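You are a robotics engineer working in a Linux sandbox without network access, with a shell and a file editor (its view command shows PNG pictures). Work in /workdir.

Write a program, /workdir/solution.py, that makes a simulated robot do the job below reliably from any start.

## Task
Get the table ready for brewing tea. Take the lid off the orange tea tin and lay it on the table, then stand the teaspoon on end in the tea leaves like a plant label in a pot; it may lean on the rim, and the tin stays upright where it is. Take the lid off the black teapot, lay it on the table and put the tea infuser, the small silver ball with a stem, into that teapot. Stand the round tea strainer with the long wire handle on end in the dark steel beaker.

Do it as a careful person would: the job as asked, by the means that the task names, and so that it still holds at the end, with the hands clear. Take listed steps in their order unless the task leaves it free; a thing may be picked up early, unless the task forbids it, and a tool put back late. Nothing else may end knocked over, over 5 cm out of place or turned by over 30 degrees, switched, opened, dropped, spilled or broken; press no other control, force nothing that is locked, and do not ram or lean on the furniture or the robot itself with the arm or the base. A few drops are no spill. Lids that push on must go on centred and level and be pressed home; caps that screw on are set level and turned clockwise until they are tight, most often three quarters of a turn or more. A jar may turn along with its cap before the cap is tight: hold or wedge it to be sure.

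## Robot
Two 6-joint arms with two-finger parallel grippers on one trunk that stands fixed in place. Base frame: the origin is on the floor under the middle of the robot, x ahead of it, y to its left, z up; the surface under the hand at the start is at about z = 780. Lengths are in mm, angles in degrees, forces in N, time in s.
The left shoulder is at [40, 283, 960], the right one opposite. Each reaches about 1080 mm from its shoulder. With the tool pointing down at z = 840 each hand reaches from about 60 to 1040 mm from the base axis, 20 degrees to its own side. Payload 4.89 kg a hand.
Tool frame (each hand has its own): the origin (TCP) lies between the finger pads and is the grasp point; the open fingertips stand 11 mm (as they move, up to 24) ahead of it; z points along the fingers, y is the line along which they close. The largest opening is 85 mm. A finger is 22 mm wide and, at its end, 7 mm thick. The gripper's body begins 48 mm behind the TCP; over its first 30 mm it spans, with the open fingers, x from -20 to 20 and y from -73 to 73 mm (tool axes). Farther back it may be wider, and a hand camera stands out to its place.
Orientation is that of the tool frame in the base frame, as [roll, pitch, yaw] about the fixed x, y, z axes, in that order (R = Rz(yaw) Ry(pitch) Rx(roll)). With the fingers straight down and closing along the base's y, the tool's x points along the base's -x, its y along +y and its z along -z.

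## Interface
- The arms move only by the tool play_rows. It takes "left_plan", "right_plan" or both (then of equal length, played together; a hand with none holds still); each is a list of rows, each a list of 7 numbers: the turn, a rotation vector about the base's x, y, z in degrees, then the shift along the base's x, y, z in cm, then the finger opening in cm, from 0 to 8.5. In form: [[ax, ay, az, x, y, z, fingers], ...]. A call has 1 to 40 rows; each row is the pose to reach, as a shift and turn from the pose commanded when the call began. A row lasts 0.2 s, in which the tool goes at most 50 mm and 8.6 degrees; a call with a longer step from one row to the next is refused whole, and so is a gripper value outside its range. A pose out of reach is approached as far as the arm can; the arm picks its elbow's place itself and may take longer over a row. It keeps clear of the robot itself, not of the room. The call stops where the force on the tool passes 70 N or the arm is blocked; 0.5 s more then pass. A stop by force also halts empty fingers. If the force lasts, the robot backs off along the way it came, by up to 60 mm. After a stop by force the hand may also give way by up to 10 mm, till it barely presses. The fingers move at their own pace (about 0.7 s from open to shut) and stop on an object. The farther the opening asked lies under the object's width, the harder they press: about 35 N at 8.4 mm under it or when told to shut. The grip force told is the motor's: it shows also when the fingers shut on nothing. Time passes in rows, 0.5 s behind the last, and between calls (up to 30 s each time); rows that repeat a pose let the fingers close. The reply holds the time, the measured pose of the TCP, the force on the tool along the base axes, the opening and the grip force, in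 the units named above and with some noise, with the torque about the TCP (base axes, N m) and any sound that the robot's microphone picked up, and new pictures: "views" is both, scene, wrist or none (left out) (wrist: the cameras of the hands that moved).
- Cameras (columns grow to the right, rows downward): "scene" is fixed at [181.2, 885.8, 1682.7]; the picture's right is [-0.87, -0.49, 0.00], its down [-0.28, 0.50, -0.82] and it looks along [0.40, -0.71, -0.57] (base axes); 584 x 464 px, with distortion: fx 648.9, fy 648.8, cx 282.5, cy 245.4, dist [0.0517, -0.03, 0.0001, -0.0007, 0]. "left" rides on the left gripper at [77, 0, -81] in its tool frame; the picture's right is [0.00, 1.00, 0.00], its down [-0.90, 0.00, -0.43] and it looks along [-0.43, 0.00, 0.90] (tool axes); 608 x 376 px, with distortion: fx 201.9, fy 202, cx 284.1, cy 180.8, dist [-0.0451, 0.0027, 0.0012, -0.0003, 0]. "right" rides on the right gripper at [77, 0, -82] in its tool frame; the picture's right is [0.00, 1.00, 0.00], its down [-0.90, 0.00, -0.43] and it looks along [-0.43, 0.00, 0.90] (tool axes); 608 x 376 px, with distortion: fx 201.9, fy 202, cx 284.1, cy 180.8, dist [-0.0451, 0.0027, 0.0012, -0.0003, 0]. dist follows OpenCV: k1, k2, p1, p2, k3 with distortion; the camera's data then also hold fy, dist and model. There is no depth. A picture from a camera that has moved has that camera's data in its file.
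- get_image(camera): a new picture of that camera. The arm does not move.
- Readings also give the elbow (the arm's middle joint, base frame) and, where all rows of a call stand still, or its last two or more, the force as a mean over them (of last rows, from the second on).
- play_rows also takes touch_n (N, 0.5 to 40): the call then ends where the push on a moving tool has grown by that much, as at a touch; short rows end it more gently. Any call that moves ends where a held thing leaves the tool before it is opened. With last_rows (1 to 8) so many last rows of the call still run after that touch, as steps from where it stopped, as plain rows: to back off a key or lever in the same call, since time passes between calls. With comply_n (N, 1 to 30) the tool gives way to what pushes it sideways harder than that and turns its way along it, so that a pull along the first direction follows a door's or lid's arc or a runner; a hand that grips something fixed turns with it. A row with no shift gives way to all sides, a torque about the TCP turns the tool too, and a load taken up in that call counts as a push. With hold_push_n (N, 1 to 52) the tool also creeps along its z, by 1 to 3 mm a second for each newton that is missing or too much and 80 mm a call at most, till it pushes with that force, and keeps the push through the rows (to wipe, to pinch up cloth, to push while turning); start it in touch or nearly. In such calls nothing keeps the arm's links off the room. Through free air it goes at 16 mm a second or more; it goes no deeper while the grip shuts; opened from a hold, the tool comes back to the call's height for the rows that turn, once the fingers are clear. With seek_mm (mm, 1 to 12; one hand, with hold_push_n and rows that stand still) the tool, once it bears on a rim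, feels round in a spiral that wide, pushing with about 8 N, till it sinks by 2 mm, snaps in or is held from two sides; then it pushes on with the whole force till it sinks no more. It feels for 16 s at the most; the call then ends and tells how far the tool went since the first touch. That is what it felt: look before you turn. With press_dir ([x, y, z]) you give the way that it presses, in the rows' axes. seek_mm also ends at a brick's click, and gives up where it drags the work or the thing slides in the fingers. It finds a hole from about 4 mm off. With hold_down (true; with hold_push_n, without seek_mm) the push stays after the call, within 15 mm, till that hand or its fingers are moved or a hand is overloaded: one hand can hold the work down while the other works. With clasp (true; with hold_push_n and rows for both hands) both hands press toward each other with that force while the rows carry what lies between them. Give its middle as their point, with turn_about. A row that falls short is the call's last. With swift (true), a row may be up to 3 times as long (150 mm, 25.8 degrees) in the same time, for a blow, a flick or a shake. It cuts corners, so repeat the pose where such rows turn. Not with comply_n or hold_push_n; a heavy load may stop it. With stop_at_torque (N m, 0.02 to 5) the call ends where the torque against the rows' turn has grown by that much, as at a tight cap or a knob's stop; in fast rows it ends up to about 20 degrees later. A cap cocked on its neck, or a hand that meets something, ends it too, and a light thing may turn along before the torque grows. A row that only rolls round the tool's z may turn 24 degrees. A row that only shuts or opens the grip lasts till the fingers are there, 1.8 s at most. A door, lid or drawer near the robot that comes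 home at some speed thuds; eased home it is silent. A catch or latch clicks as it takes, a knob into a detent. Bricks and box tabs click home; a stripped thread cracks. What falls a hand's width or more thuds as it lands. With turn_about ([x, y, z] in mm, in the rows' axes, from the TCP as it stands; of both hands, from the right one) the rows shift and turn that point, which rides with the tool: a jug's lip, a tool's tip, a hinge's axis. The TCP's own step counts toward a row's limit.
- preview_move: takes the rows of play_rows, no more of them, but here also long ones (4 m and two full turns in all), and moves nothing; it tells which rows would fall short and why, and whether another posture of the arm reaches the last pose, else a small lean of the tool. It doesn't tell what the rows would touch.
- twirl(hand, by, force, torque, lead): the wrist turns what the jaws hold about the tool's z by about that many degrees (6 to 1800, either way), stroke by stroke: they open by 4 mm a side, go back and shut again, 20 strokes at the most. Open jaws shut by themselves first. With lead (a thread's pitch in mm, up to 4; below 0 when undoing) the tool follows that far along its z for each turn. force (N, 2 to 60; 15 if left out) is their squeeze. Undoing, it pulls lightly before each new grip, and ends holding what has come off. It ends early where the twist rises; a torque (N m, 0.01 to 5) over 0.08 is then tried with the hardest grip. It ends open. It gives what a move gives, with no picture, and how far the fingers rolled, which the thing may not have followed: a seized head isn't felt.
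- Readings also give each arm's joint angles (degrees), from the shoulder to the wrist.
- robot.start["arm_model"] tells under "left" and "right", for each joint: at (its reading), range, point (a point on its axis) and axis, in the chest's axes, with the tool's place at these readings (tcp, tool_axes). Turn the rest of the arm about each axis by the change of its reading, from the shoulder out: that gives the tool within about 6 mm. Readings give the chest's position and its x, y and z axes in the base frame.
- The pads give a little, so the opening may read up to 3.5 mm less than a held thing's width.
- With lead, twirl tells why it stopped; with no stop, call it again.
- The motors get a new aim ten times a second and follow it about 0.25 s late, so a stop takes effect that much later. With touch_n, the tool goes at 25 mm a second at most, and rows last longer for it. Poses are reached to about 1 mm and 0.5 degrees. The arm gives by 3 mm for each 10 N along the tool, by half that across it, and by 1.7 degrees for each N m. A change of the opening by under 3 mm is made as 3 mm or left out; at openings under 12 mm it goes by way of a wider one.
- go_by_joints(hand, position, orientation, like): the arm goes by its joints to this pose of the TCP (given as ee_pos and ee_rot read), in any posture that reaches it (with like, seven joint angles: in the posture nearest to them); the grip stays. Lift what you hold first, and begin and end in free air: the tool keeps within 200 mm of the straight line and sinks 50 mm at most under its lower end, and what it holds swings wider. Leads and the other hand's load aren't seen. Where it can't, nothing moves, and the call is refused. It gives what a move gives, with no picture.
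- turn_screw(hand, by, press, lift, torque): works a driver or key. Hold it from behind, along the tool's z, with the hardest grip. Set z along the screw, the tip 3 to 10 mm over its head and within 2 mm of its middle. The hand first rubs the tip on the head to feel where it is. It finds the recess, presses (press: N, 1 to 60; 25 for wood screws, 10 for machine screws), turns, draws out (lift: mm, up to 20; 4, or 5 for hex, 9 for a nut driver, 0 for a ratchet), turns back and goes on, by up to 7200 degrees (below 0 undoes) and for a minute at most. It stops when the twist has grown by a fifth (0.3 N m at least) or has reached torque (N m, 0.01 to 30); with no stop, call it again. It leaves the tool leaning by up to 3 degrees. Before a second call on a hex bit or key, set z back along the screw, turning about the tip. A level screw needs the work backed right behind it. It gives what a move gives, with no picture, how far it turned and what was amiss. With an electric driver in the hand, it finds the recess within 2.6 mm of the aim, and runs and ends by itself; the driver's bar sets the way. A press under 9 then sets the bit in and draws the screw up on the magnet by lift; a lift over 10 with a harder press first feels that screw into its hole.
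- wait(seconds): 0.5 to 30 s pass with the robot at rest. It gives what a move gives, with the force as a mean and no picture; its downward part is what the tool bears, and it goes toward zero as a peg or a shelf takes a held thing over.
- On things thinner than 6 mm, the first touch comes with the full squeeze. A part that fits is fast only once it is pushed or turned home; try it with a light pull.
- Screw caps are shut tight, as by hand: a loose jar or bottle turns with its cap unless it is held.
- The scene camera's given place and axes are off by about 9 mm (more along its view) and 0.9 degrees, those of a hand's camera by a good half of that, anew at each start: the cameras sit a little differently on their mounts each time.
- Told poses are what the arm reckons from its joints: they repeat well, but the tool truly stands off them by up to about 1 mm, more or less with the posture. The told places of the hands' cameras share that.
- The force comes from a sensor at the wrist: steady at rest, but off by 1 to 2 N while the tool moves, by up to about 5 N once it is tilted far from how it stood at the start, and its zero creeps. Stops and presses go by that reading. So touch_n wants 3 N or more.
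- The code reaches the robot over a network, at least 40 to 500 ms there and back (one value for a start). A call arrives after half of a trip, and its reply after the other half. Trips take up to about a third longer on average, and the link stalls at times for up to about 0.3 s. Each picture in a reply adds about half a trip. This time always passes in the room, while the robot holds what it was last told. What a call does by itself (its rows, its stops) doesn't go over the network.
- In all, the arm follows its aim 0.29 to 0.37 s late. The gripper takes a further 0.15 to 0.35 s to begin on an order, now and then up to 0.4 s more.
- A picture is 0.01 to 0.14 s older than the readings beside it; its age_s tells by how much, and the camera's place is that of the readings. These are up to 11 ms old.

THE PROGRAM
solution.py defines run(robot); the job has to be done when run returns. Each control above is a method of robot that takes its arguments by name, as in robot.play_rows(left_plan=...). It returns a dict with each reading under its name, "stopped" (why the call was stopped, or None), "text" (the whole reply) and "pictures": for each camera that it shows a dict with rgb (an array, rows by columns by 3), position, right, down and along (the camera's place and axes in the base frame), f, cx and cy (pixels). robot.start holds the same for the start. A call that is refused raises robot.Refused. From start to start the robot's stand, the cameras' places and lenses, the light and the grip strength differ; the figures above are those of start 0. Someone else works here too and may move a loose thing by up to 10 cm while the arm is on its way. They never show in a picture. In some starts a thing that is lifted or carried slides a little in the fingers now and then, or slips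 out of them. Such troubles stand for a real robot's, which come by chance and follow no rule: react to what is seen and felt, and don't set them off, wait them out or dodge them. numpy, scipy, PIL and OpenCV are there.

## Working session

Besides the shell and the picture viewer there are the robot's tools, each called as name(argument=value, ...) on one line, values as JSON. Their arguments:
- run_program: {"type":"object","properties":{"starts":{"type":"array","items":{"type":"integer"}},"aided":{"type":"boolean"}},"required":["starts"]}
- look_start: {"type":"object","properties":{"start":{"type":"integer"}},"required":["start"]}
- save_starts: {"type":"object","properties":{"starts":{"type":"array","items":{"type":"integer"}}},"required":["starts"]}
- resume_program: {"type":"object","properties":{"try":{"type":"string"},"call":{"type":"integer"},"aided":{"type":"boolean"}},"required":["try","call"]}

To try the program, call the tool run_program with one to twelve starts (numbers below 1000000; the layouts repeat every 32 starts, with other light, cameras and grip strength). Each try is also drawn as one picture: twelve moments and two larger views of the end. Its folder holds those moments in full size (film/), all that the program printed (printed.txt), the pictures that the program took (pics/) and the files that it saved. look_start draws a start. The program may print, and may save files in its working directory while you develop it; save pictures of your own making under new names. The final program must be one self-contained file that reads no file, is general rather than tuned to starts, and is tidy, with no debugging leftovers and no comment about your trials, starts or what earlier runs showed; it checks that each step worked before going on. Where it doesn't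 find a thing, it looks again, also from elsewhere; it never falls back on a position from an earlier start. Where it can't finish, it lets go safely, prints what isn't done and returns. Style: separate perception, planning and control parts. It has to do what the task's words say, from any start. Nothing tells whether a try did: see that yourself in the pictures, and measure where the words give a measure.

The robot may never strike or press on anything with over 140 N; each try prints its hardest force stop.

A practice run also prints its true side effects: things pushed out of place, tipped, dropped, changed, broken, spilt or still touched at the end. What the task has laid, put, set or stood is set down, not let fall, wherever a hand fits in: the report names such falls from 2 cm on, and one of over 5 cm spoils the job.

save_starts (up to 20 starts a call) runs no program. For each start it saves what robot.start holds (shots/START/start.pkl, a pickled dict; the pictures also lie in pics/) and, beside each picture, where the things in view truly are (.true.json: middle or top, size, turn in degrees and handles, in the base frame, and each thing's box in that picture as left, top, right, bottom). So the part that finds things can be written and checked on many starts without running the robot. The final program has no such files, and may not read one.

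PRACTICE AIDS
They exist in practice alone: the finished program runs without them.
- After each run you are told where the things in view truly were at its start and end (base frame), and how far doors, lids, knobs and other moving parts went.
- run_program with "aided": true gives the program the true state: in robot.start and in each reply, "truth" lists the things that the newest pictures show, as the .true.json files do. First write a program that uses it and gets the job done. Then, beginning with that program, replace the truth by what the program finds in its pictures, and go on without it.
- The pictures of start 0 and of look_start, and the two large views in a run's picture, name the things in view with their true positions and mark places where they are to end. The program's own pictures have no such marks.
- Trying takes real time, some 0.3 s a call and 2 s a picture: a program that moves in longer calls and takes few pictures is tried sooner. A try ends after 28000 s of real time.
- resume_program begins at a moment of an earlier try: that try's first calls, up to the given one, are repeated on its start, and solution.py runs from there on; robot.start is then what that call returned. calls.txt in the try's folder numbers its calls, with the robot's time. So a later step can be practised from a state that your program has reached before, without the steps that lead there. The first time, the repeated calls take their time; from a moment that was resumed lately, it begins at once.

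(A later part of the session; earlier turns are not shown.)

run_program(starts=[1,2,4,5,8,11,19,22], aided=true)

```text
start 1: the program ran to its end; ended at 258 s after 131 calls; force stops 0; side effects: none; picture: runs/011_start1/film.png
truly, at the start (base frame, mm): tea strainer middle [530.0, 20.0, 804.0], turned 0.0 degrees; beaker top [700.0, 300.0, 784.0], turned -90.0 degrees; tea tin middle [780.0, 150.0, 836.0], turned -90.0 degrees; teaspoon middle [610.0, 180.0, 787.0], turned 90.0 degrees; teapot lid middle [730.0, -150.0, 896.0], turned -90.0 degrees; slab table guest end top [820.0, 0.0, 780.0], turned -90.0 degrees; tea infuser middle [550.0, -150.0, 835.0], turned -90.0 degrees; lid middle [780.0, 150.0, 887.0], turned -90.0 degrees; steel beaker middle [700.0, 300.0, 833.0], turned -90.0 degrees; dark teapot middle [730.0, -147.0, 833.0], turned -90.0 degrees
truly, at the end (base frame, mm): tea strainer middle [671.0, 306.0, 877.0], turned -13.0 degrees; beaker top [700.0, 300.0, 784.0], turned -90.0 degrees; tea tin middle [780.0, 150.0, 836.0], turned -90.0 degrees; teaspoon middle [786.0, 134.0, 851.0], turned 103.0 degrees; tea tin top [780.0, 150.0, 784.0], turned -90.0 degrees; teapot lid middle [872.0, -49.0, 798.0], turned -90.0 degrees; slab table guest end top [820.0, 0.0, 780.0], turned -90.0 degrees; tea infuser middle [729.0, -149.0, 842.0], turned -84.0 degrees; guest teapot top [730.0, -150.0, 787.0], turned -90.0 degrees; steel beaker middle [700.0, 300.0, 833.0], turned -90.0 degrees
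n hand [25. -1. 41.] yaw -21.0 tilt 92 w 8.4 tcp [ 767.  155. 1033.]
   in tin: spoon in hand [25.  0. 41.] yaw -20.0 tilt 92 w 8.4 tcp [767. 155. 988.]
  plant stop True [ 0.4 -0.7 -1.2]
   planted: spoon in hand [25. -0. 41.] yaw -15.0 tilt 91 w 8.4 tcp [767. 155. 897.]
  spoon {'name': 'teaspoon', 'centre': [780.0, 145.0, 855.0], 'size': [140.0, 29.0, 14.0], 'yaw': 34.0, 'tilt': 93, 'foot_top_z': [784.0, 926.0], 'handles': [[779.0, 144.0, 874.0]]}
  down teapot lid right [ 0.  0. -1.] False [ 1.9  0.1 -2.1]
  grip teapot lid 18.0 [ 0.2 -0.4  0.5]
   lifted teapot lid: teapot lid in hand [ 2. -0. 28.] yaw -90.0 tilt 0 w 18.0 tcp [ 732. -150.  964.]
   over spot teapot lid: teapot lid in hand [ 2.  0. 27.] yaw -90.0 tilt 0 w 17.5 tcp [873. -49. 859.]
  set teapot lid True [ 2.4 -0.3  0.1]
  laid {'name': 'teapot lid', 'centre': [872.0, -49.0, 798.0], 'size': [77.0, 77.0, 36.0], 'yaw': -90.0, 'tilt': 0, 'foot_top_z': [780.0, 816.0], 'handles': [[872.0, -49.0, 812.0]]}
  down infuser right [ 0.  0. -1.] False [-0.4  0.4 -0.3]
  grip infuser 16.1 [0.3 0.  1.3]
   lifted infuser: infuser in hand [-1. -1. 61.] yaw -90.0 tilt 0 w 16.1 tcp [ 549. -150.  946.]
   over teapot: infuser in hand [-0. -0. 60.] yaw -84.0 tilt 0 w 15.6 tcp [ 729. -149. 1028.]
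  infuser stop True [-0.4  0.7 -1.2]
   infuser in: infuser in hand [-0. -0. 60.] yaw -84.0 tilt 0 w 15.6 tcp [ 729. -149.  902.]
  infuser {'name': 'tea infuser', 'centre': [729.0, -149.0, 842.0], 'size': [42.0, 42.0, 110.0], 'yaw': -84.0, 'tilt': 0, 'foot_top_z': [787.0, 897.0]}
  down strainer left [-0.5  -0.   -0.87] False [0.1 0.1 0.2]
  grip strainer 64.3 [ 1.9 -1.2  2.5]
   lifted strainer: strainer in hand [37. -0. 39.] yaw 0.0 tilt 0 w 64.3 tcp [582.  20. 868.]
  stand [ 0.71 -0.13 -0.69] [688. 302. 933.]
   over beaker: strainer in hand [37.  0. 40.] yaw -10.0 tilt 76 w 64.3 tcp [ 688.  303. 1068.]
  stand stop True [0.1 0.3 0. ]
   strainer in: strainer in hand [37.  0. 39.] yaw -10.0 tilt 76 w 64.3 tcp [689. 303. 933.]
  lean stop False
   strainer leant: strainer in hand [37.  0. 40.] yaw -8.0 tilt 88 w 64.3 tcp [658. 308. 931.]
  strainer {'name': 'tea strainer', 'centre': [671.0, 306.0, 877.0], 'size': [184.0, 65.0, 47.0], 'yaw': -13.0, 'tilt': 87, 'foot_top_z': [784.0, 971.0], 'handles': [[678.0, 305.0, 837.0]]}
  strainer {'name': 'tea strainer', 'centre': [671.0, 306.0, 877.0], 'size': [184.0, 65.0, 47.0], 'yaw': -13.0, 'tilt': 87, 'foot_top_z': [784.0, 971.0], 'handles': [[678.0, 305.0, 837.0]]}

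start 2: the program ran to its end; ended at 252 s after 135 calls; force stops 0; side effects: none; picture: runs/011_start2/film.png
truly, at the start (base frame, mm): tea strainer middle [580.0, 20.0, 804.0], turned 0.0 degrees; beaker top [750.0, 300.0, 784.0], turned -90.0 degrees; tea tin middle [830.0, 150.0, 836.0], turned -90.0 degrees; teaspoon middle [660.0, 180.0, 787.0], turned 90.0 degrees; tea tin top [830.0, 150.0, 784.0], turned -90.0 degrees; teapot lid middle [780.0, -150.0, 896.0], turned -90.0 degrees; slab table guest end top [870.0, 0.0, 780.0], turned -90.0 degrees; tea infuser middle [600.0, -150.0, 835.0], turned -90.0 degrees; dark teapot middle [780.0, -147.0, 833.0], turned -90.0 degrees; steel beaker middle [750.0, 300.0, 833.0], turned -90.0 degrees; lid middle [830.0, 150.0, 887.0], turned -90.0 degrees
truly, at the end (base frame, mm): tea strainer middle [720.0, 305.0, 877.0], turned -7.0 degrees; beaker top [750.0, 300.0, 784.0], turned -90.0 degrees; tea tin middle [829.0, 148.0, 836.0], turned -92.0 degrees; teaspoon middle [811.0, 141.0, 850.0], turned 13.0 degrees; tea tin top [829.0, 148.0, 784.0], turned -92.0 degrees; teapot lid middle [920.0, -250.0, 798.0], turned -90.0 degrees; slab table guest end top [870.0, 0.0, 780.0], turned -90.0 degrees; tea infuser middle [781.0, -150.0, 842.0], turned -90.0 degrees; guest teapot top [780.0, -150.0, 787.0], turned -90.0 degrees; steel beaker middle [750.0, 300.0, 833.0], turned -90.0 degrees; lid middle [889.0, 390.0, 789.0], turned -90.0 degrees
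[26. -1. 42.] yaw -20.0 tilt 92 w 8.5 tcp [ 815.  154. 1033.]
   in tin: spoon in hand [26. -1. 42.] yaw -19.0 tilt 92 w 8.5 tcp [815. 155. 988.]
  plant stop True [-1.3 -0.3  0.2]
   planted: spoon in hand [26. -1. 42.] yaw -19.0 tilt 91 w 8.5 tcp [815. 155. 898.]
  spoon {'name': 'teaspoon', 'centre': [827.0, 142.0, 855.0], 'size': [140.0, 29.0, 14.0], 'yaw': 27.0, 'tilt': 95, 'foot_top_z': [784.0, 926.0], 'handles': [[825.0, 141.0, 874.0]]}
  down teapot lid right [ 0.  0. -1.] False [ 0.3 -0.1 -0.6]
  grip teapot lid 17.9 [0.  1.2 0.5]
   lifted teapot lid: teapot lid in hand [ 0.  0. 29.] yaw -90.0 tilt 0 w 17.9 tcp [ 780. -150.  965.]
   over spot teapot lid: teapot lid in hand [ 0. -1. 30.] yaw -90.0 tilt 0 w 17.9 tcp [ 920. -250.  863.]
  set teapot lid True [ 0.1  0.1 -0.2]
  laid {'name': 'teapot lid', 'centre': [920.0, -250.0, 798.0], 'size': [77.0, 77.0, 36.0], 'yaw': -90.0, 'tilt': 0, 'foot_top_z': [780.0, 816.0], 'handles': [[920.0, -250.0, 812.0]]}
  down infuser right [ 0.  0. -1.] False [ 0.4  0.1 -0.1]
  grip infuser 16.1 [-0.3  1.1  1.3]
   lifted infuser: infuser in hand [ 0. -0. 62.] yaw -90.0 tilt 0 w 16.1 tcp [ 600. -150.  947.]
   over teapot: infuser in hand [ 0. -0. 60.] yaw -90.0 tilt 0 w 16.1 tcp [ 780. -150. 1028.]
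  infuser stop True [ 0.9 -0.  -0.2]
   infuser in: infuser in hand [ 0. -0. 61.] yaw -90.0 tilt 0 w 16.1 tcp [ 781. -150.  903.]
  infuser {'name': 'tea infuser', 'centre': [781.0, -150.0, 842.0], 'size': [42.0, 42.0, 110.0], 'yaw': -90.0, 'tilt': 0, 'foot_top_z': [787.0, 897.0]}
  down strainer left [-0.5  -0.   -0.87] False [ 0.5 -0.3 -0.8]
  grip strainer 64.4 [-0.8 -0.1 -1. ]
   lifted strainer: strainer in hand [38.  0. 38.] yaw 0.0 tilt 0 w 64.4 tcp [632.  20. 868.]
  stand [ 0.71 -0.13 -0.69] [739. 302. 933.]
   over beaker: strainer in hand [39. -0. 39.] yaw -9.0 tilt 76 w 64.4 tcp [ 739.  302. 1068.]
  stand stop True [ 0.8 -0.6 -0.1]
   strainer in: strainer in hand [38.  0. 38.] yaw -9.0 tilt 76 w 64.4 tcp [740. 301. 933.]
  lean stop False
   strainer leant: strainer in hand [39.  0. 38.] yaw -4.0 tilt 88 w 64.4 tcp [709. 307. 930.]
  strainer {'name': 'tea strainer', 'centre': [720.0, 305.0, 877.0], 'size': [184.0, 65.0, 47.0], 'yaw': -7.0, 'tilt': 88, 'foot_top_z': [784.0, 970.0], 'handles': [[729.0, 303.0, 836.0]]}
  strainer {'name': 'tea strainer', 'centre': [720.0, 305.0, 877.0], 'size': [184.0, 65.0, 47.0], 'yaw': -7.0, 'tilt': 88, 'foot_top_z': [784.0, 970.0], 'handles': [[729.0, 303.0, 836.0]]}

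start 4: the program ran to its end; ended at 227 s after 131 calls; force stops 0; side effects: none; picture: runs/011_start4/film.png
truly, at the start (base frame, mm): tea strainer middle [530.0, 20.0, 804.0], turned 0.0 degrees; beaker top [700.0, 300.0, 784.0], turned -90.0 degrees; tea tin middle [780.0, 150.0, 836.0], turned -90.0 degrees; teaspoon middle [610.0, 180.0, 787.0], turned 90.0 degrees; teapot lid middle [730.0, -150.0, 896.0], turned -90.0 degrees; slab table guest end top [820.0, 0.0, 780.0], turned -90.0 degrees; tea infuser middle [550.0, -150.0, 835.0], turned -90.0 degrees; steel beaker middle [700.0, 300.0, 833.0], turned -90.0 degrees; lid middle [780.0, 150.0, 887.0], turned -90.0 degrees; dark teapot middle [730.0, -147.0, 833.0], turned -90.0 degrees
truly, at the end (base frame, mm): tea strainer middle [671.0, 306.0, 877.0], turned -12.0 degrees; beaker top [700.0, 300.0, 784.0], turned -90.0 degrees; tea tin middle [784.0, 138.0, 836.0], turned -75.0 degrees; teaspoon middle [773.0, 126.0, 852.0], turned 37.0 degrees; tea tin top [784.0, 138.0, 784.0], turned -75.0 degrees; teapot lid middle [874.0, -250.0, 798.0], turned -90.0 degrees; slab table guest end top [820.0, 0.0, 780.0], turned -90.0 degrees; tea infuser middle [730.0, -150.0, 842.0], turned -90.0 degrees; guest teapot top [730.0, -150.0, 787.0], turned -90.0 degrees; steel beaker middle [700.0, 300.0, 833.0], turned -90.0 degrees; lid middle [920.0, 150.0, 789.0], turned -90.0 degrees
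-1. 42.] yaw -16.0 tilt 92 w 8.4 tcp [ 770.  144. 1034.]
   in tin: spoon in hand [26. -0. 42.] yaw -16.0 tilt 92 w 8.4 tcp [770. 144. 989.]
  plant stop True [-0.5  0.4 -0.5]
   planted: spoon in hand [26. -1. 42.] yaw -14.0 tilt 92 w 8.4 tcp [770. 144. 898.]
  spoon {'name': 'teaspoon', 'centre': [782.0, 135.0, 855.0], 'size': [140.0, 29.0, 14.0], 'yaw': 10.0, 'tilt': 96, 'foot_top_z': [784.0, 925.0], 'handles': [[780.0, 135.0, 874.0]]}
  down teapot lid right [ 0.  0. -1.] False [ 4.5  0.8 -4.8]
  grip teapot lid 17.7 [0.7 1.5 2.6]
   lifted teapot lid: teapot lid in hand [ 5. -0. 26.] yaw -90.0 tilt 0 w 17.7 tcp [ 734. -150.  961.]
   over spot teapot lid: teapot lid in hand [ 5. -1. 26.] yaw -90.0 tilt 0 w 17.7 tcp [ 879. -249.  856.]
  set teapot lid True [ 5.1  0.4 -0.4]
  laid {'name': 'teapot lid', 'centre': [874.0, -250.0, 798.0], 'size': [77.0, 77.0, 36.0], 'yaw': -90.0, 'tilt': 0, 'foot_top_z': [780.0, 816.0], 'handles': [[874.0, -250.0, 812.0]]}
  down infuser right [ 0.  0. -1.] False [-0.1  0.2 -0.3]
  grip infuser 15.9 [ 1.2  1.1 -0.4]
   lifted infuser: infuser in hand [-1.  0. 62.] yaw -90.0 tilt 0 w 15.9 tcp [ 550. -150.  947.]
   over teapot: infuser in hand [ 0.  0. 61.] yaw -90.0 tilt 0 w 15.9 tcp [ 729. -150. 1028.]
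  infuser stop True [ 0.   0.5 -0. ]
   infuser in: infuser in hand [-0. -1. 61.] yaw -90.0 tilt 0 w 15.9 tcp [ 730. -149.  903.]
  infuser {'name': 'tea infuser', 'centre': [730.0, -150.0, 842.0], 'size': [42.0, 42.0, 110.0], 'yaw': -90.0, 'tilt': 0, 'foot_top_z': [787.0, 897.0]}
  down strainer left [-0.5  -0.   -0.87] False [ 1.1 -0.2 -0.1]
  grip strainer 64.5 [-0.4  0.1  2.7]
   lifted strainer: strainer in hand [38. -0. 40.] yaw 0.0 tilt 1 w 64.5 tcp [583.  20. 869.]
  stand [ 0.7  -0.14 -0.7 ] [689. 302. 934.]
   over beaker: strainer in hand [37.  0. 40.] yaw -11.0 tilt 76 w 64.5 tcp [ 690.  302. 1069.]
  stand stop True [ 1.1  0.1 -0.1]
   strainer in: strainer in hand [38. -0. 40.] yaw -11.0 tilt 76 w 64.5 tcp [690. 302. 934.]
  lean stop False
   strainer leant: strainer in hand [38. -0. 41.] yaw -14.0 tilt 88 w 64.5 tcp [659. 308. 931.]
  strainer {'name': 'tea strainer', 'centre': [671.0, 306.0, 877.0], 'size': [184.0, 65.0, 47.0], 'yaw': -12.0, 'tilt': 89, 'foot_top_z': [784.0, 969.0], 'handles': [[679.0, 304.0, 836.0]]}
  strainer {'name': 'tea strainer', 'centre': [671.0, 306.0, 877.0], 'size': [184.0, 65.0, 47.0], 'yaw': -12.0, 'tilt': 89, 'foot_top_z': [784.0, 969.0], 'handles': [[679.0, 304.0, 836.0]]}

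start 5: the program ran to its end; ended at 246 s after 141 calls; force stops 0; side effects: none; picture: runs/011_start5/film.png
truly, at the start (base frame, mm): tea strainer middle [580.0, 20.0, 804.0], turned 0.0 degrees; beaker top [750.0, 300.0, 784.0], turned -90.0 degrees; tea tin middle [830.0, 150.0, 836.0], turned -90.0 degrees; teaspoon middle [660.0, 180.0, 787.0], turned 90.0 degrees; tea tin top [830.0, 150.0, 784.0], turned -90.0 degrees; teapot lid middle [780.0, -150.0, 896.0], turned -90.0 degrees; slab table guest end top [870.0, 0.0, 780.0], turned -90.0 degrees; tea infuser middle [600.0, -150.0, 835.0], turned -90.0 degrees; steel beaker middle [750.0, 300.0, 833.0], turned -90.0 degrees; dark teapot middle [780.0, -147.0, 833.0], turned -90.0 degrees; lid middle [830.0, 150.0, 887.0], turned -90.0 degrees
truly, at the end (base frame, mm): tea strainer middle [721.0, 305.0, 877.0], turned -28.0 degrees; beaker top [750.0, 300.0, 784.0], turned -90.0 degrees; tea tin middle [826.0, 153.0, 836.0], turned -88.0 degrees; teaspoon middle [808.0, 148.0, 854.0], turned 9.0 degrees; tea tin top [826.0, 153.0, 784.0], turned -88.0 degrees; teapot lid middle [920.0, -250.0, 798.0], turned -90.0 degrees; slab table guest end top [870.0, 0.0, 780.0], turned -90.0 degrees; tea infuser middle [779.0, -150.0, 842.0], turned -90.0 degrees; guest teapot top [780.0, -150.0, 787.0], turned -90.0 degrees; steel beaker middle [750.0, 300.0, 833.0], turned -90.0 degrees; lid middle [890.0, 391.0, 789.0], turned -90.0 degrees
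nted: spoon in hand [21.  1. 40.] yaw -11.0 tilt 93 w 8.0 tcp [815. 156. 896.]
  spoon {'name': 'teaspoon', 'centre': [829.0, 151.0, 859.0], 'size': [140.0, 29.0, 14.0], 'yaw': 16.0, 'tilt': 93, 'foot_top_z': [789.0, 930.0], 'handles': [[828.0, 151.0, 879.0]]}
   MOVED tin inspect tin 4 {'name': 'tea tin', 'centre': [826.0, 153.0, 836.0], 'size': [74.0, 74.0, 113.0], 'yaw': -88.0, 'tilt': 0, 'foot_top_z': [780.0, 893.0]} tcp [857. 151. 995.]
  down teapot lid right [ 0.  0. -1.] False [ 0.2 -0.2  0.5]
  grip teapot lid 18.1 [-0.1 -0.3  0.9]
   lifted teapot lid: teapot lid in hand [-0.  2. 30.] yaw -90.0 tilt 0 w 18.1 tcp [ 780. -150.  966.]
   over spot teapot lid: teapot lid in hand [ 0.  1. 30.] yaw -90.0 tilt 0 w 18.1 tcp [ 920. -250.  863.]
  set teapot lid True [ 0.5  0.  -0.1]
  laid {'name': 'teapot lid', 'centre': [920.0, -250.0, 798.0], 'size': [77.0, 77.0, 36.0], 'yaw': -90.0, 'tilt': 0, 'foot_top_z': [780.0, 816.0], 'handles': [[920.0, -250.0, 812.0]]}
  down infuser right [ 0.  0. -1.] False [-0.3 -0.2  0.3]
  grip infuser 16.0 [-0.8 -0.6  0.9]
   lifted infuser: infuser in hand [-1.  0. 61.] yaw -90.0 tilt 1 w 16.0 tcp [ 599. -150.  946.]
   over teapot: infuser in hand [-0.  1. 62.] yaw -90.0 tilt 1 w 16.0 tcp [ 779. -150. 1030.]
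  infuser stop True [ 0.4 -0.1  0.2]
   infuser in: infuser in hand [ 0.  1. 62.] yaw -90.0 tilt 0 w 16.0 tcp [ 780. -150.  904.]
  infuser {'name': 'tea infuser', 'centre': [779.0, -150.0, 842.0], 'size': [42.0, 42.0, 110.0], 'yaw': -90.0, 'tilt': 0, 'foot_top_z': [787.0, 897.0]}
  down strainer left [-0.5  -0.   -0.87] False [-0.4  0.1 -0.5]
  grip strainer 64.5 [0.6 0.4 1.1]
   lifted strainer: strainer in hand [37. -0. 39.] yaw 0.0 tilt 1 w 64.5 tcp [632.  20. 869.]
  stand [ 0.71 -0.12 -0.69] [739. 302. 932.]
   over beaker: strainer in hand [38.  1. 40.] yaw -10.0 tilt 76 w 64.5 tcp [ 739.  302. 1067.]
  stand stop True [ 0.  -0.3  0.7]
   strainer in: strainer in hand [38.  1. 38.] yaw -8.0 tilt 76 w 64.5 tcp [739. 302. 933.]
  lean stop False
   strainer leant: strainer in hand [39.  1. 39.] yaw 2.0 tilt 88 w 64.5 tcp [708. 307. 930.]
  strainer {'name': 'tea strainer', 'centre': [721.0, 305.0, 877.0], 'size': [184.0, 65.0, 47.0], 'yaw': -28.0, 'tilt': 89, 'foot_top_z': [784.0, 969.0], 'handles': [[730.0, 304.0, 836.0]]}
  strainer {'name': 'tea strainer', 'centre': [721.0, 305.0, 877.0], 'size': [184.0, 65.0, 47.0], 'yaw': -28.0, 'tilt': 89, 'foot_top_z': [784.0, 969.0], 'handles': [[730.0, 304.0, 836.0]]}

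start 8: the program ran to its end; ended at 85 s after 43 calls; force stops 0; side effects: tea tin is still touched; picture: runs/011_start8/film.png
truly, at the start (base frame, mm): tea strainer middle [580.0, 20.0, 804.0], turned 0.0 degrees; beaker top [750.0, 300.0, 784.0], turned -90.0 degrees; tea tin middle [830.0, 150.0, 836.0], turned -90.0 degrees; teaspoon middle [660.0, 180.0, 787.0], turned 90.0 degrees; teapot lid middle [780.0, -150.0, 896.0], turned -90.0 degrees; slab table guest end top [870.0, 0.0, 780.0], turned -90.0 degrees; tea infuser middle [600.0, -150.0, 835.0], turned -90.0 degrees; steel beaker middle [750.0, 300.0, 833.0], turned -90.0 degrees; lid middle [830.0, 150.0, 887.0], turned -90.0 degrees
truly, at the end (base frame, mm): tea strainer middle [580.0, 20.0, 804.0], turned 0.0 degrees; tea tin middle [830.0, 150.0, 836.0], turned -90.0 degrees; teaspoon middle [660.0, 180.0, 787.0], turned 90.0 degrees; tea tin top [830.0, 150.0, 784.0], turned -90.0 degrees; teapot lid middle [780.0, -150.0, 896.0], turned -90.0 degrees; slab table guest end top [870.0, 0.0, 780.0], turned -90.0 degrees; lid middle [881.0, 316.0, 789.0], turned 162.0 degrees; steel beaker middle [750.0, 300.0, 833.0], turned -90.0 degrees; dark teapot middle [780.0, -147.0, 833.0], turned -90.0 degrees
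['beaker', 'infuser', 'spoon', 'strainer', 'teapot', 'teapot lid', 'tin', 'tin lid']
tin grips right [ 0.74  0.   -0.67] left [-0.  0. -1.] [ 1. -0. -0.]
  hold stop False
  hold 73.5
  lid stop False [-0.1  0.3 -0.2]
  lid 81.5
   lifted tin lid: tin lid in hand [-0.  0.  6.] yaw -90.0 tilt 0 w 81.5 tcp [830. 150. 943.]
TROUBLE open_tin the left hand stopped on its way: stopped in row 15 (left hand): the held thing left the tool; the commanded pose is now the measured one
left [882.3 327.2 911.3] 43.2
   trouble: tin lid in hand [ 11.   1. 122.] yaw 162.0 tilt 0 w 43.2 tcp [882. 327. 911.]
right [811.8 149.8 830.1] 73.5
    {'name': 'tea tin', 'centre': [830.0, 150.0, 836.0], 'size': [74.0, 74.0, 113.0], 'yaw': -90.0, 'tilt': 0, 'foot_top_z': [780.0, 893.0]}
    {'name': 'lid', 'centre': [881.0, 316.0, 789.0], 'size': [82.0, 82.0, 18.0], 'yaw': 162.0, 'tilt': 0, 'foot_top_z': [780.0, 798.0]}
    {'name': 'teaspoon', 'centre': [660.0, 180.0, 787.0], 'size': [140.0, 29.0, 14.0], 'yaw': 90.0, 'tilt': 0, 'foot_top_z': [780.0, 794.0], 'handles': [[660.0, 161.0, 787.0]]}
    {'name': 'tea strainer', 'centre': [580.0, 20.0, 804.0], 'size': [184.0, 65.0, 47.0], 'yaw': 0.0, 'tilt': 0, 'foot_top_z': [780.0, 827.0], 'handles': [[540.0, 20.0, 794.0]]}
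    {'name': 'steel beaker', 'centre': [750.0, 300.0, 833.0], 'size': [77.0, 75.0, 105.0], 'yaw': -90.0, 'tilt': 0, 'foot_top_z': [780.0, 885.0]}
    {'name': 'teapot lid', 'centre': [780.0, -150.0, 896.0], 'size': [77.0, 77.0, 36.0], 'yaw': -90.0, 'tilt': 0, 'foot_top_z': [878.0, 914.0], 'handles': [[780.0, -150.0, 910.0]]}
    {'name': 'tea infuser', 'centre': [600.0, -150.0, 835.0], 'size': [42.0, 42.0, 110.0], 'yaw': -90.0, 'tilt': 0, 'foot_top_z': [780.0, 890.0]}
    {'name': 'dark teapot', 'centre': [780.0, -147.0, 833.0], 'size': [227.0, 126.0, 107.0], 'yaw': -90.0, 'tilt': 0, 'foot_top_z': [780.0, 887.0], 'handles': [[780.0, -255.0, 841.0]]}

start 11: the program ran to its end; ended at 264 s after 137 calls; force stops 0; side effects: none; picture: runs/011_start11/film.png
truly, at the start (base frame, mm): tea strainer middle [580.0, 20.0, 804.0], turned 0.0 degrees; beaker top [750.0, 300.0, 784.0], turned -90.0 degrees; tea tin middle [830.0, 150.0, 836.0], turned -90.0 degrees; teaspoon middle [660.0, 180.0, 787.0], turned 90.0 degrees; teapot lid middle [780.0, -150.0, 896.0], turned -90.0 degrees; slab table guest end top [870.0, 0.0, 780.0], turned -90.0 degrees; tea infuser middle [600.0, -150.0, 835.0], turned -90.0 degrees; steel beaker middle [750.0, 300.0, 833.0], turned -90.0 degrees; lid middle [830.0, 150.0, 887.0], turned -90.0 degrees
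truly, at the end (base frame, mm): tea strainer middle [721.0, 305.0, 877.0], turned -6.0 degrees; beaker top [750.0, 300.0, 784.0], turned -90.0 degrees; tea tin middle [830.0, 150.0, 836.0], turned -90.0 degrees; teaspoon middle [814.0, 137.0, 850.0], turned 30.0 degrees; tea tin top [830.0, 150.0, 784.0], turned -90.0 degrees; teapot lid middle [920.0, -251.0, 798.0], turned -90.0 degrees; slab table guest end top [870.0, 0.0, 780.0], turned -90.0 degrees; tea infuser middle [780.0, -150.0, 842.0], turned -90.0 degrees; guest teapot top [780.0, -150.0, 787.0], turned -90.0 degrees; steel beaker middle [750.0, 300.0, 833.0], turned -90.0 degrees; lid middle [890.0, 390.0, 789.0], turned -90.0 degrees
3.0 tilt 92 w 8.5 tcp [817. 155. 897.]
  spoon {'name': 'teaspoon', 'centre': [831.0, 146.0, 856.0], 'size': [140.0, 29.0, 14.0], 'yaw': 27.0, 'tilt': 94, 'foot_top_z': [785.0, 927.0], 'handles': [[829.0, 145.0, 875.0]]}
  down teapot lid right [ 0.  0. -1.] False [ 0.5  0.  -0.6]
  grip teapot lid 18.0 [0.2 0.6 0.5]
   lifted teapot lid: teapot lid in hand [ 0.  0. 29.] yaw -90.0 tilt 0 w 18.0 tcp [ 780. -150.  965.]
   over spot teapot lid: teapot lid in hand [ 0.  1. 30.] yaw -90.0 tilt 0 w 18.0 tcp [ 920. -251.  862.]
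  set teapot lid True [-0.3 -0.4 -0.3]
  laid {'name': 'teapot lid', 'centre': [920.0, -251.0, 798.0], 'size': [77.0, 77.0, 36.0], 'yaw': -90.0, 'tilt': 0, 'foot_top_z': [780.0, 816.0], 'handles': [[920.0, -251.0, 812.0]]}
  down infuser right [ 0.  0. -1.] False [ 0.7 -0.2  0.1]
  grip infuser 16.0 [ 0.4 -0.3  0.1]
   lifted infuser: infuser in hand [ 0.  0. 62.] yaw -90.0 tilt 0 w 16.0 tcp [ 600. -150.  947.]
   over teapot: infuser in hand [ 1.  0. 61.] yaw -90.0 tilt 0 w 16.0 tcp [ 782. -150. 1028.]
  infuser stop True [0.9 0.4 0. ]
   infuser in: infuser in hand [ 1. -0. 61.] yaw -90.0 tilt 0 w 16.0 tcp [ 782. -150.  904.]
  infuser {'name': 'tea infuser', 'centre': [780.0, -150.0, 842.0], 'size': [42.0, 42.0, 110.0], 'yaw': -90.0, 'tilt': 0, 'foot_top_z': [787.0, 897.0]}
   MOVED strainer hover strainer 54 {'name': 'tea strainer', 'centre': [626.0, 48.0, 804.0], 'size': [184.0, 65.0, 47.0], 'yaw': 2.0, 'tilt': 3, 'foot_top_z': [778.0, 829.0], 'handles': [[586.0, 46.0, 794.0]]} tcp [633.  20. 869.]
  down strainer left [-0.5  -0.   -0.87] False [ 0.6 -0.3 -0.7]
  grip strainer 64.5 [1.9 1.1 1.4]
   lifted strainer: strainer in hand [39. -1. 40.] yaw 2.0 tilt 3 w 64.5 tcp [678.  50. 868.]
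  stand [ 0.71 -0.13 -0.69] [739. 302. 933.]
   over beaker: strainer in hand [38. -1. 40.] yaw -10.0 tilt 76 w 64.5 tcp [ 739.  302. 1068.]
  stand stop True [ 0.5 -0.5  0.5]
   strainer in: strainer in hand [38. -0. 40.] yaw -10.0 tilt 76 w 64.5 tcp [740. 301. 934.]
  lean stop False
   strainer leant: strainer in hand [38. -0. 40.] yaw -3.0 tilt 88 w 64.5 tcp [709. 308. 931.]
  strainer {'name': 'tea strainer', 'centre': [721.0, 305.0, 877.0], 'size': [184.0, 65.0, 47.0], 'yaw': -6.0, 'tilt': 88, 'foot_top_z': [784.0, 970.0], 'handles': [[729.0, 303.0, 836.0]]}
  strainer {'name': 'tea strainer', 'centre': [721.0, 305.0, 877.0], 'size': [184.0, 65.0, 47.0], 'yaw': -6.0, 'tilt': 88, 'foot_top_z': [784.0, 970.0], 'handles': [[729.0, 303.0, 836.0]]}

start 19: the program ran to its end; ended at 285 s after 135 calls; force stops 0; side effects: none; picture: runs/011_start19/film.png
truly, at the start (base frame, mm): tea strainer middle [580.0, 20.0, 804.0], turned 0.0 degrees; beaker top [750.0, 300.0, 784.0], turned -90.0 degrees; tea tin middle [830.0, 150.0, 836.0], turned -90.0 degrees; teaspoon middle [660.0, 180.0, 787.0], turned 90.0 degrees; teapot lid middle [780.0, -150.0, 896.0], turned -90.0 degrees; slab table guest end top [870.0, 0.0, 780.0], turned -90.0 degrees; tea infuser middle [600.0, -150.0, 835.0], turned -90.0 degrees; steel beaker middle [750.0, 300.0, 833.0], turned -90.0 degrees; lid middle [830.0, 150.0, 887.0], turned -90.0 degrees
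truly, at the end (base frame, mm): tea strainer middle [721.0, 304.0, 877.0], turned 0.0 degrees; beaker top [750.0, 300.0, 784.0], turned -90.0 degrees; tea tin middle [831.0, 150.0, 836.0], turned -90.0 degrees; teaspoon middle [846.0, 136.0, 851.0], turned 132.0 degrees; tea tin top [831.0, 150.0, 784.0], turned -90.0 degrees; teapot lid middle [921.0, -250.0, 798.0], turned -90.0 degrees; slab table guest end top [870.0, 0.0, 780.0], turned -90.0 degrees; tea infuser middle [780.0, -150.0, 842.0], turned -90.0 degrees; guest teapot top [780.0, -150.0, 787.0], turned -90.0 degrees; steel beaker middle [750.0, 300.0, 833.0], turned -90.0 degrees; lid middle [890.0, 390.0, 789.0], turned -90.0 degrees
d [27.  0. 44.] yaw 21.0 tilt 91 w 8.4 tcp [ 815.  155. 1034.]
   in tin: spoon in hand [26.  0. 43.] yaw 21.0 tilt 91 w 8.4 tcp [816. 155. 989.]
  plant stop True [-1.  -0.4  0.6]
   planted: spoon in hand [26.  0. 42.] yaw 25.0 tilt 91 w 8.4 tcp [815. 154. 899.]
  spoon {'name': 'teaspoon', 'centre': [840.0, 143.0, 856.0], 'size': [140.0, 29.0, 14.0], 'yaw': 122.0, 'tilt': 85, 'foot_top_z': [785.0, 927.0], 'handles': [[841.0, 141.0, 875.0]]}
  down teapot lid right [ 0.  0. -1.] False [ 0.5  0.2 -0.3]
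  grip teapot lid 18.0 [ 0.6 -0.5  0. ]
   lifted teapot lid: teapot lid in hand [ 1. -0. 28.] yaw -90.0 tilt 0 w 18.0 tcp [ 780. -150.  965.]
   over spot teapot lid: teapot lid in hand [ 0. -1. 28.] yaw -90.0 tilt 1 w 18.0 tcp [ 921. -249.  862.]
  set teapot lid True [ 0.5  0.4 -0.7]
  laid {'name': 'teapot lid', 'centre': [921.0, -250.0, 798.0], 'size': [77.0, 77.0, 36.0], 'yaw': -90.0, 'tilt': 0, 'foot_top_z': [780.0, 816.0], 'handles': [[921.0, -250.0, 812.0]]}
  down infuser right [ 0.  0. -1.] False [-0.3  0.   0.1]
  grip infuser 16.1 [ 0.6 -0.4  0.1]
   lifted infuser: infuser in hand [-0. -0. 62.] yaw -90.0 tilt 0 w 16.1 tcp [ 600. -150.  947.]
   over teapot: infuser in hand [ 1. -0. 63.] yaw -90.0 tilt 0 w 16.1 tcp [ 779. -150. 1031.]
  infuser stop True [ 0.2 -0.1  0.3]
   infuser in: infuser in hand [ 0.  0. 62.] yaw -90.0 tilt 0 w 16.1 tcp [ 780. -150.  904.]
  infuser {'name': 'tea infuser', 'centre': [780.0, -150.0, 842.0], 'size': [42.0, 42.0, 110.0], 'yaw': -90.0, 'tilt': 0, 'foot_top_z': [787.0, 897.0]}
  down strainer left [-0.5  -0.   -0.87] False [0.9 0.  0.3]
  grip strainer 64.5 [ 0.3 -0.1  0.2]
   lifted strainer: strainer in hand [38. -0. 40.] yaw 0.0 tilt 0 w 64.5 tcp [633.  20. 868.]
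  stand [ 0.71 -0.13 -0.69] [739. 302. 933.]
   over beaker: strainer in hand [38. -1. 40.] yaw -10.0 tilt 76 w 64.5 tcp [ 739.  302. 1068.]
  stand stop True [ 0.8 -0.1  0.5]
   strainer in: strainer in hand [38. -0. 40.] yaw -10.0 tilt 76 w 64.5 tcp [740. 302. 934.]
  lean stop False
   strainer leant: strainer in hand [38.  1. 41.] yaw -2.0 tilt 88 w 64.5 tcp [708. 308. 931.]
  strainer {'name': 'tea strainer', 'centre': [721.0, 304.0, 877.0], 'size': [184.0, 65.0, 47.0], 'yaw': 0.0, 'tilt': 89, 'foot_top_z': [784.0, 969.0], 'handles': [[729.0, 303.0, 836.0]]}
  strainer {'name': 'tea strainer', 'centre': [721.0, 304.0, 877.0], 'size': [184.0, 65.0, 47.0], 'yaw': 0.0, 'tilt': 89, 'foot_top_z': [784.0, 969.0], 'handles': [[729.0, 303.0, 836.0]]}

start 22: the program ran to its end; ended at 242 s after 135 calls; force stops 0; side effects: none; picture: runs/011_start22/film.png
truly, at the start (base frame, mm): tea strainer middle [580.0, 20.0, 804.0], turned 0.0 degrees; beaker top [750.0, 300.0, 784.0], turned -90.0 degrees; tea tin middle [830.0, 150.0, 836.0], turned -90.0 degrees; teaspoon middle [660.0, 180.0, 787.0], turned 90.0 degrees; teapot lid middle [780.0, -150.0, 896.0], turned -90.0 degrees; slab table guest end top [870.0, 0.0, 780.0], turned -90.0 degrees; tea infuser middle [600.0, -150.0, 835.0], turned -90.0 degrees; steel beaker middle [750.0, 300.0, 833.0], turned -90.0 degrees; lid middle [830.0, 150.0, 887.0], turned -90.0 degrees; dark teapot middle [780.0, -147.0, 833.0], turned -90.0 degrees
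truly, at the end (base frame, mm): tea strainer middle [720.0, 303.0, 877.0], turned -12.0 degrees; beaker top [750.0, 300.0, 784.0], turned -90.0 degrees; tea tin middle [830.0, 150.0, 836.0], turned -90.0 degrees; teaspoon middle [812.0, 162.0, 850.0], turned -32.0 degrees; tea tin top [830.0, 150.0, 784.0], turned -90.0 degrees; teapot lid middle [920.0, -249.0, 798.0], turned -90.0 degrees; slab table guest end top [870.0, 0.0, 780.0], turned -90.0 degrees; tea infuser middle [779.0, -150.0, 842.0], turned -90.0 degrees; guest teapot top [780.0, -150.0, 787.0], turned -90.0 degrees; steel beaker middle [750.0, 300.0, 833.0], turned -90.0 degrees; lid middle [890.0, 391.0, 789.0], turned -90.0 degrees
nd [25.  1. 41.] yaw 1.0 tilt 92 w 8.3 tcp [ 816.  154. 1033.]
   in tin: spoon in hand [25.  1. 41.] yaw 1.0 tilt 92 w 8.3 tcp [816. 155. 989.]
  plant stop True [-0.3  0.1 -0.8]
   planted: spoon in hand [25.  1. 42.] yaw 2.0 tilt 92 w 8.3 tcp [816. 155. 898.]
  spoon {'name': 'teaspoon', 'centre': [829.0, 153.0, 856.0], 'size': [140.0, 29.0, 14.0], 'yaw': -37.0, 'tilt': 97, 'foot_top_z': [785.0, 926.0], 'handles': [[827.0, 155.0, 875.0]]}
  down teapot lid right [ 0.  0. -1.] False [ 0.2  0.3 -0.1]
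  grip teapot lid 18.0 [ 0.1 -0.1  0.6]
   lifted teapot lid: teapot lid in hand [-0. -0. 29.] yaw -90.0 tilt 0 w 18.0 tcp [ 780. -150.  965.]
   over spot teapot lid: teapot lid in hand [-0.  0. 29.] yaw -90.0 tilt 0 w 18.0 tcp [ 920. -249.  862.]
  set teapot lid True [ 0.4  0.5 -0.1]
  laid {'name': 'teapot lid', 'centre': [920.0, -249.0, 798.0], 'size': [77.0, 77.0, 36.0], 'yaw': -90.0, 'tilt': 0, 'foot_top_z': [780.0, 816.0], 'handles': [[920.0, -249.0, 812.0]]}
  down infuser right [ 0.  0. -1.] False [ 0.3 -0.6  0.3]
  grip infuser 16.0 [ 0.3 -0.2  1.9]
   lifted infuser: infuser in hand [-0. -0. 62.] yaw -90.0 tilt 0 w 16.0 tcp [ 600. -151.  946.]
   over teapot: infuser in hand [ 0. -0. 63.] yaw -90.0 tilt 0 w 16.0 tcp [ 780. -150. 1031.]
  infuser stop True [0.6 0.1 0.3]
   infuser in: infuser in hand [ 0. -1. 62.] yaw -90.0 tilt 0 w 16.0 tcp [ 780. -150.  904.]
  infuser {'name': 'tea infuser', 'centre': [779.0, -150.0, 842.0], 'size': [42.0, 42.0, 110.0], 'yaw': -90.0, 'tilt': 0, 'foot_top_z': [787.0, 897.0]}
  down strainer left [-0.5  -0.   -0.87] False [ 0.5 -0.5 -0.4]
  grip strainer 64.4 [-0.9  0.6  1.2]
   lifted strainer: strainer in hand [38.  0. 39.] yaw 0.0 tilt 0 w 64.4 tcp [632.  20. 869.]
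  stand [ 0.71 -0.13 -0.7 ] [739. 301. 933.]
   over beaker: strainer in hand [38.  1. 40.] yaw -9.0 tilt 76 w 64.4 tcp [ 739.  301. 1068.]
  stand stop True [ 0.8 -0.5  0.5]
   strainer in: strainer in hand [38.  1. 39.] yaw -9.0 tilt 76 w 64.4 tcp [740. 301. 934.]
  lean stop False
   strainer leant: strainer in hand [39.  1. 39.] yaw 10.0 tilt 88 w 64.4 tcp [709. 306. 931.]
  strainer {'name': 'tea strainer', 'centre': [720.0, 303.0, 877.0], 'size': [184.0, 65.0, 47.0], 'yaw': -12.0, 'tilt': 88, 'foot_top_z': [784.0, 970.0], 'handles': [[728.0, 302.0, 836.0]]}
  strainer {'name': 'tea strainer', 'centre': [720.0, 303.0, 877.0], 'size': [184.0, 65.0, 47.0], 'yaw': -12.0, 'tilt': 88, 'foot_top_z': [784.0, 970.0], 'handles': [[728.0, 302.0, 836.0]]}
```

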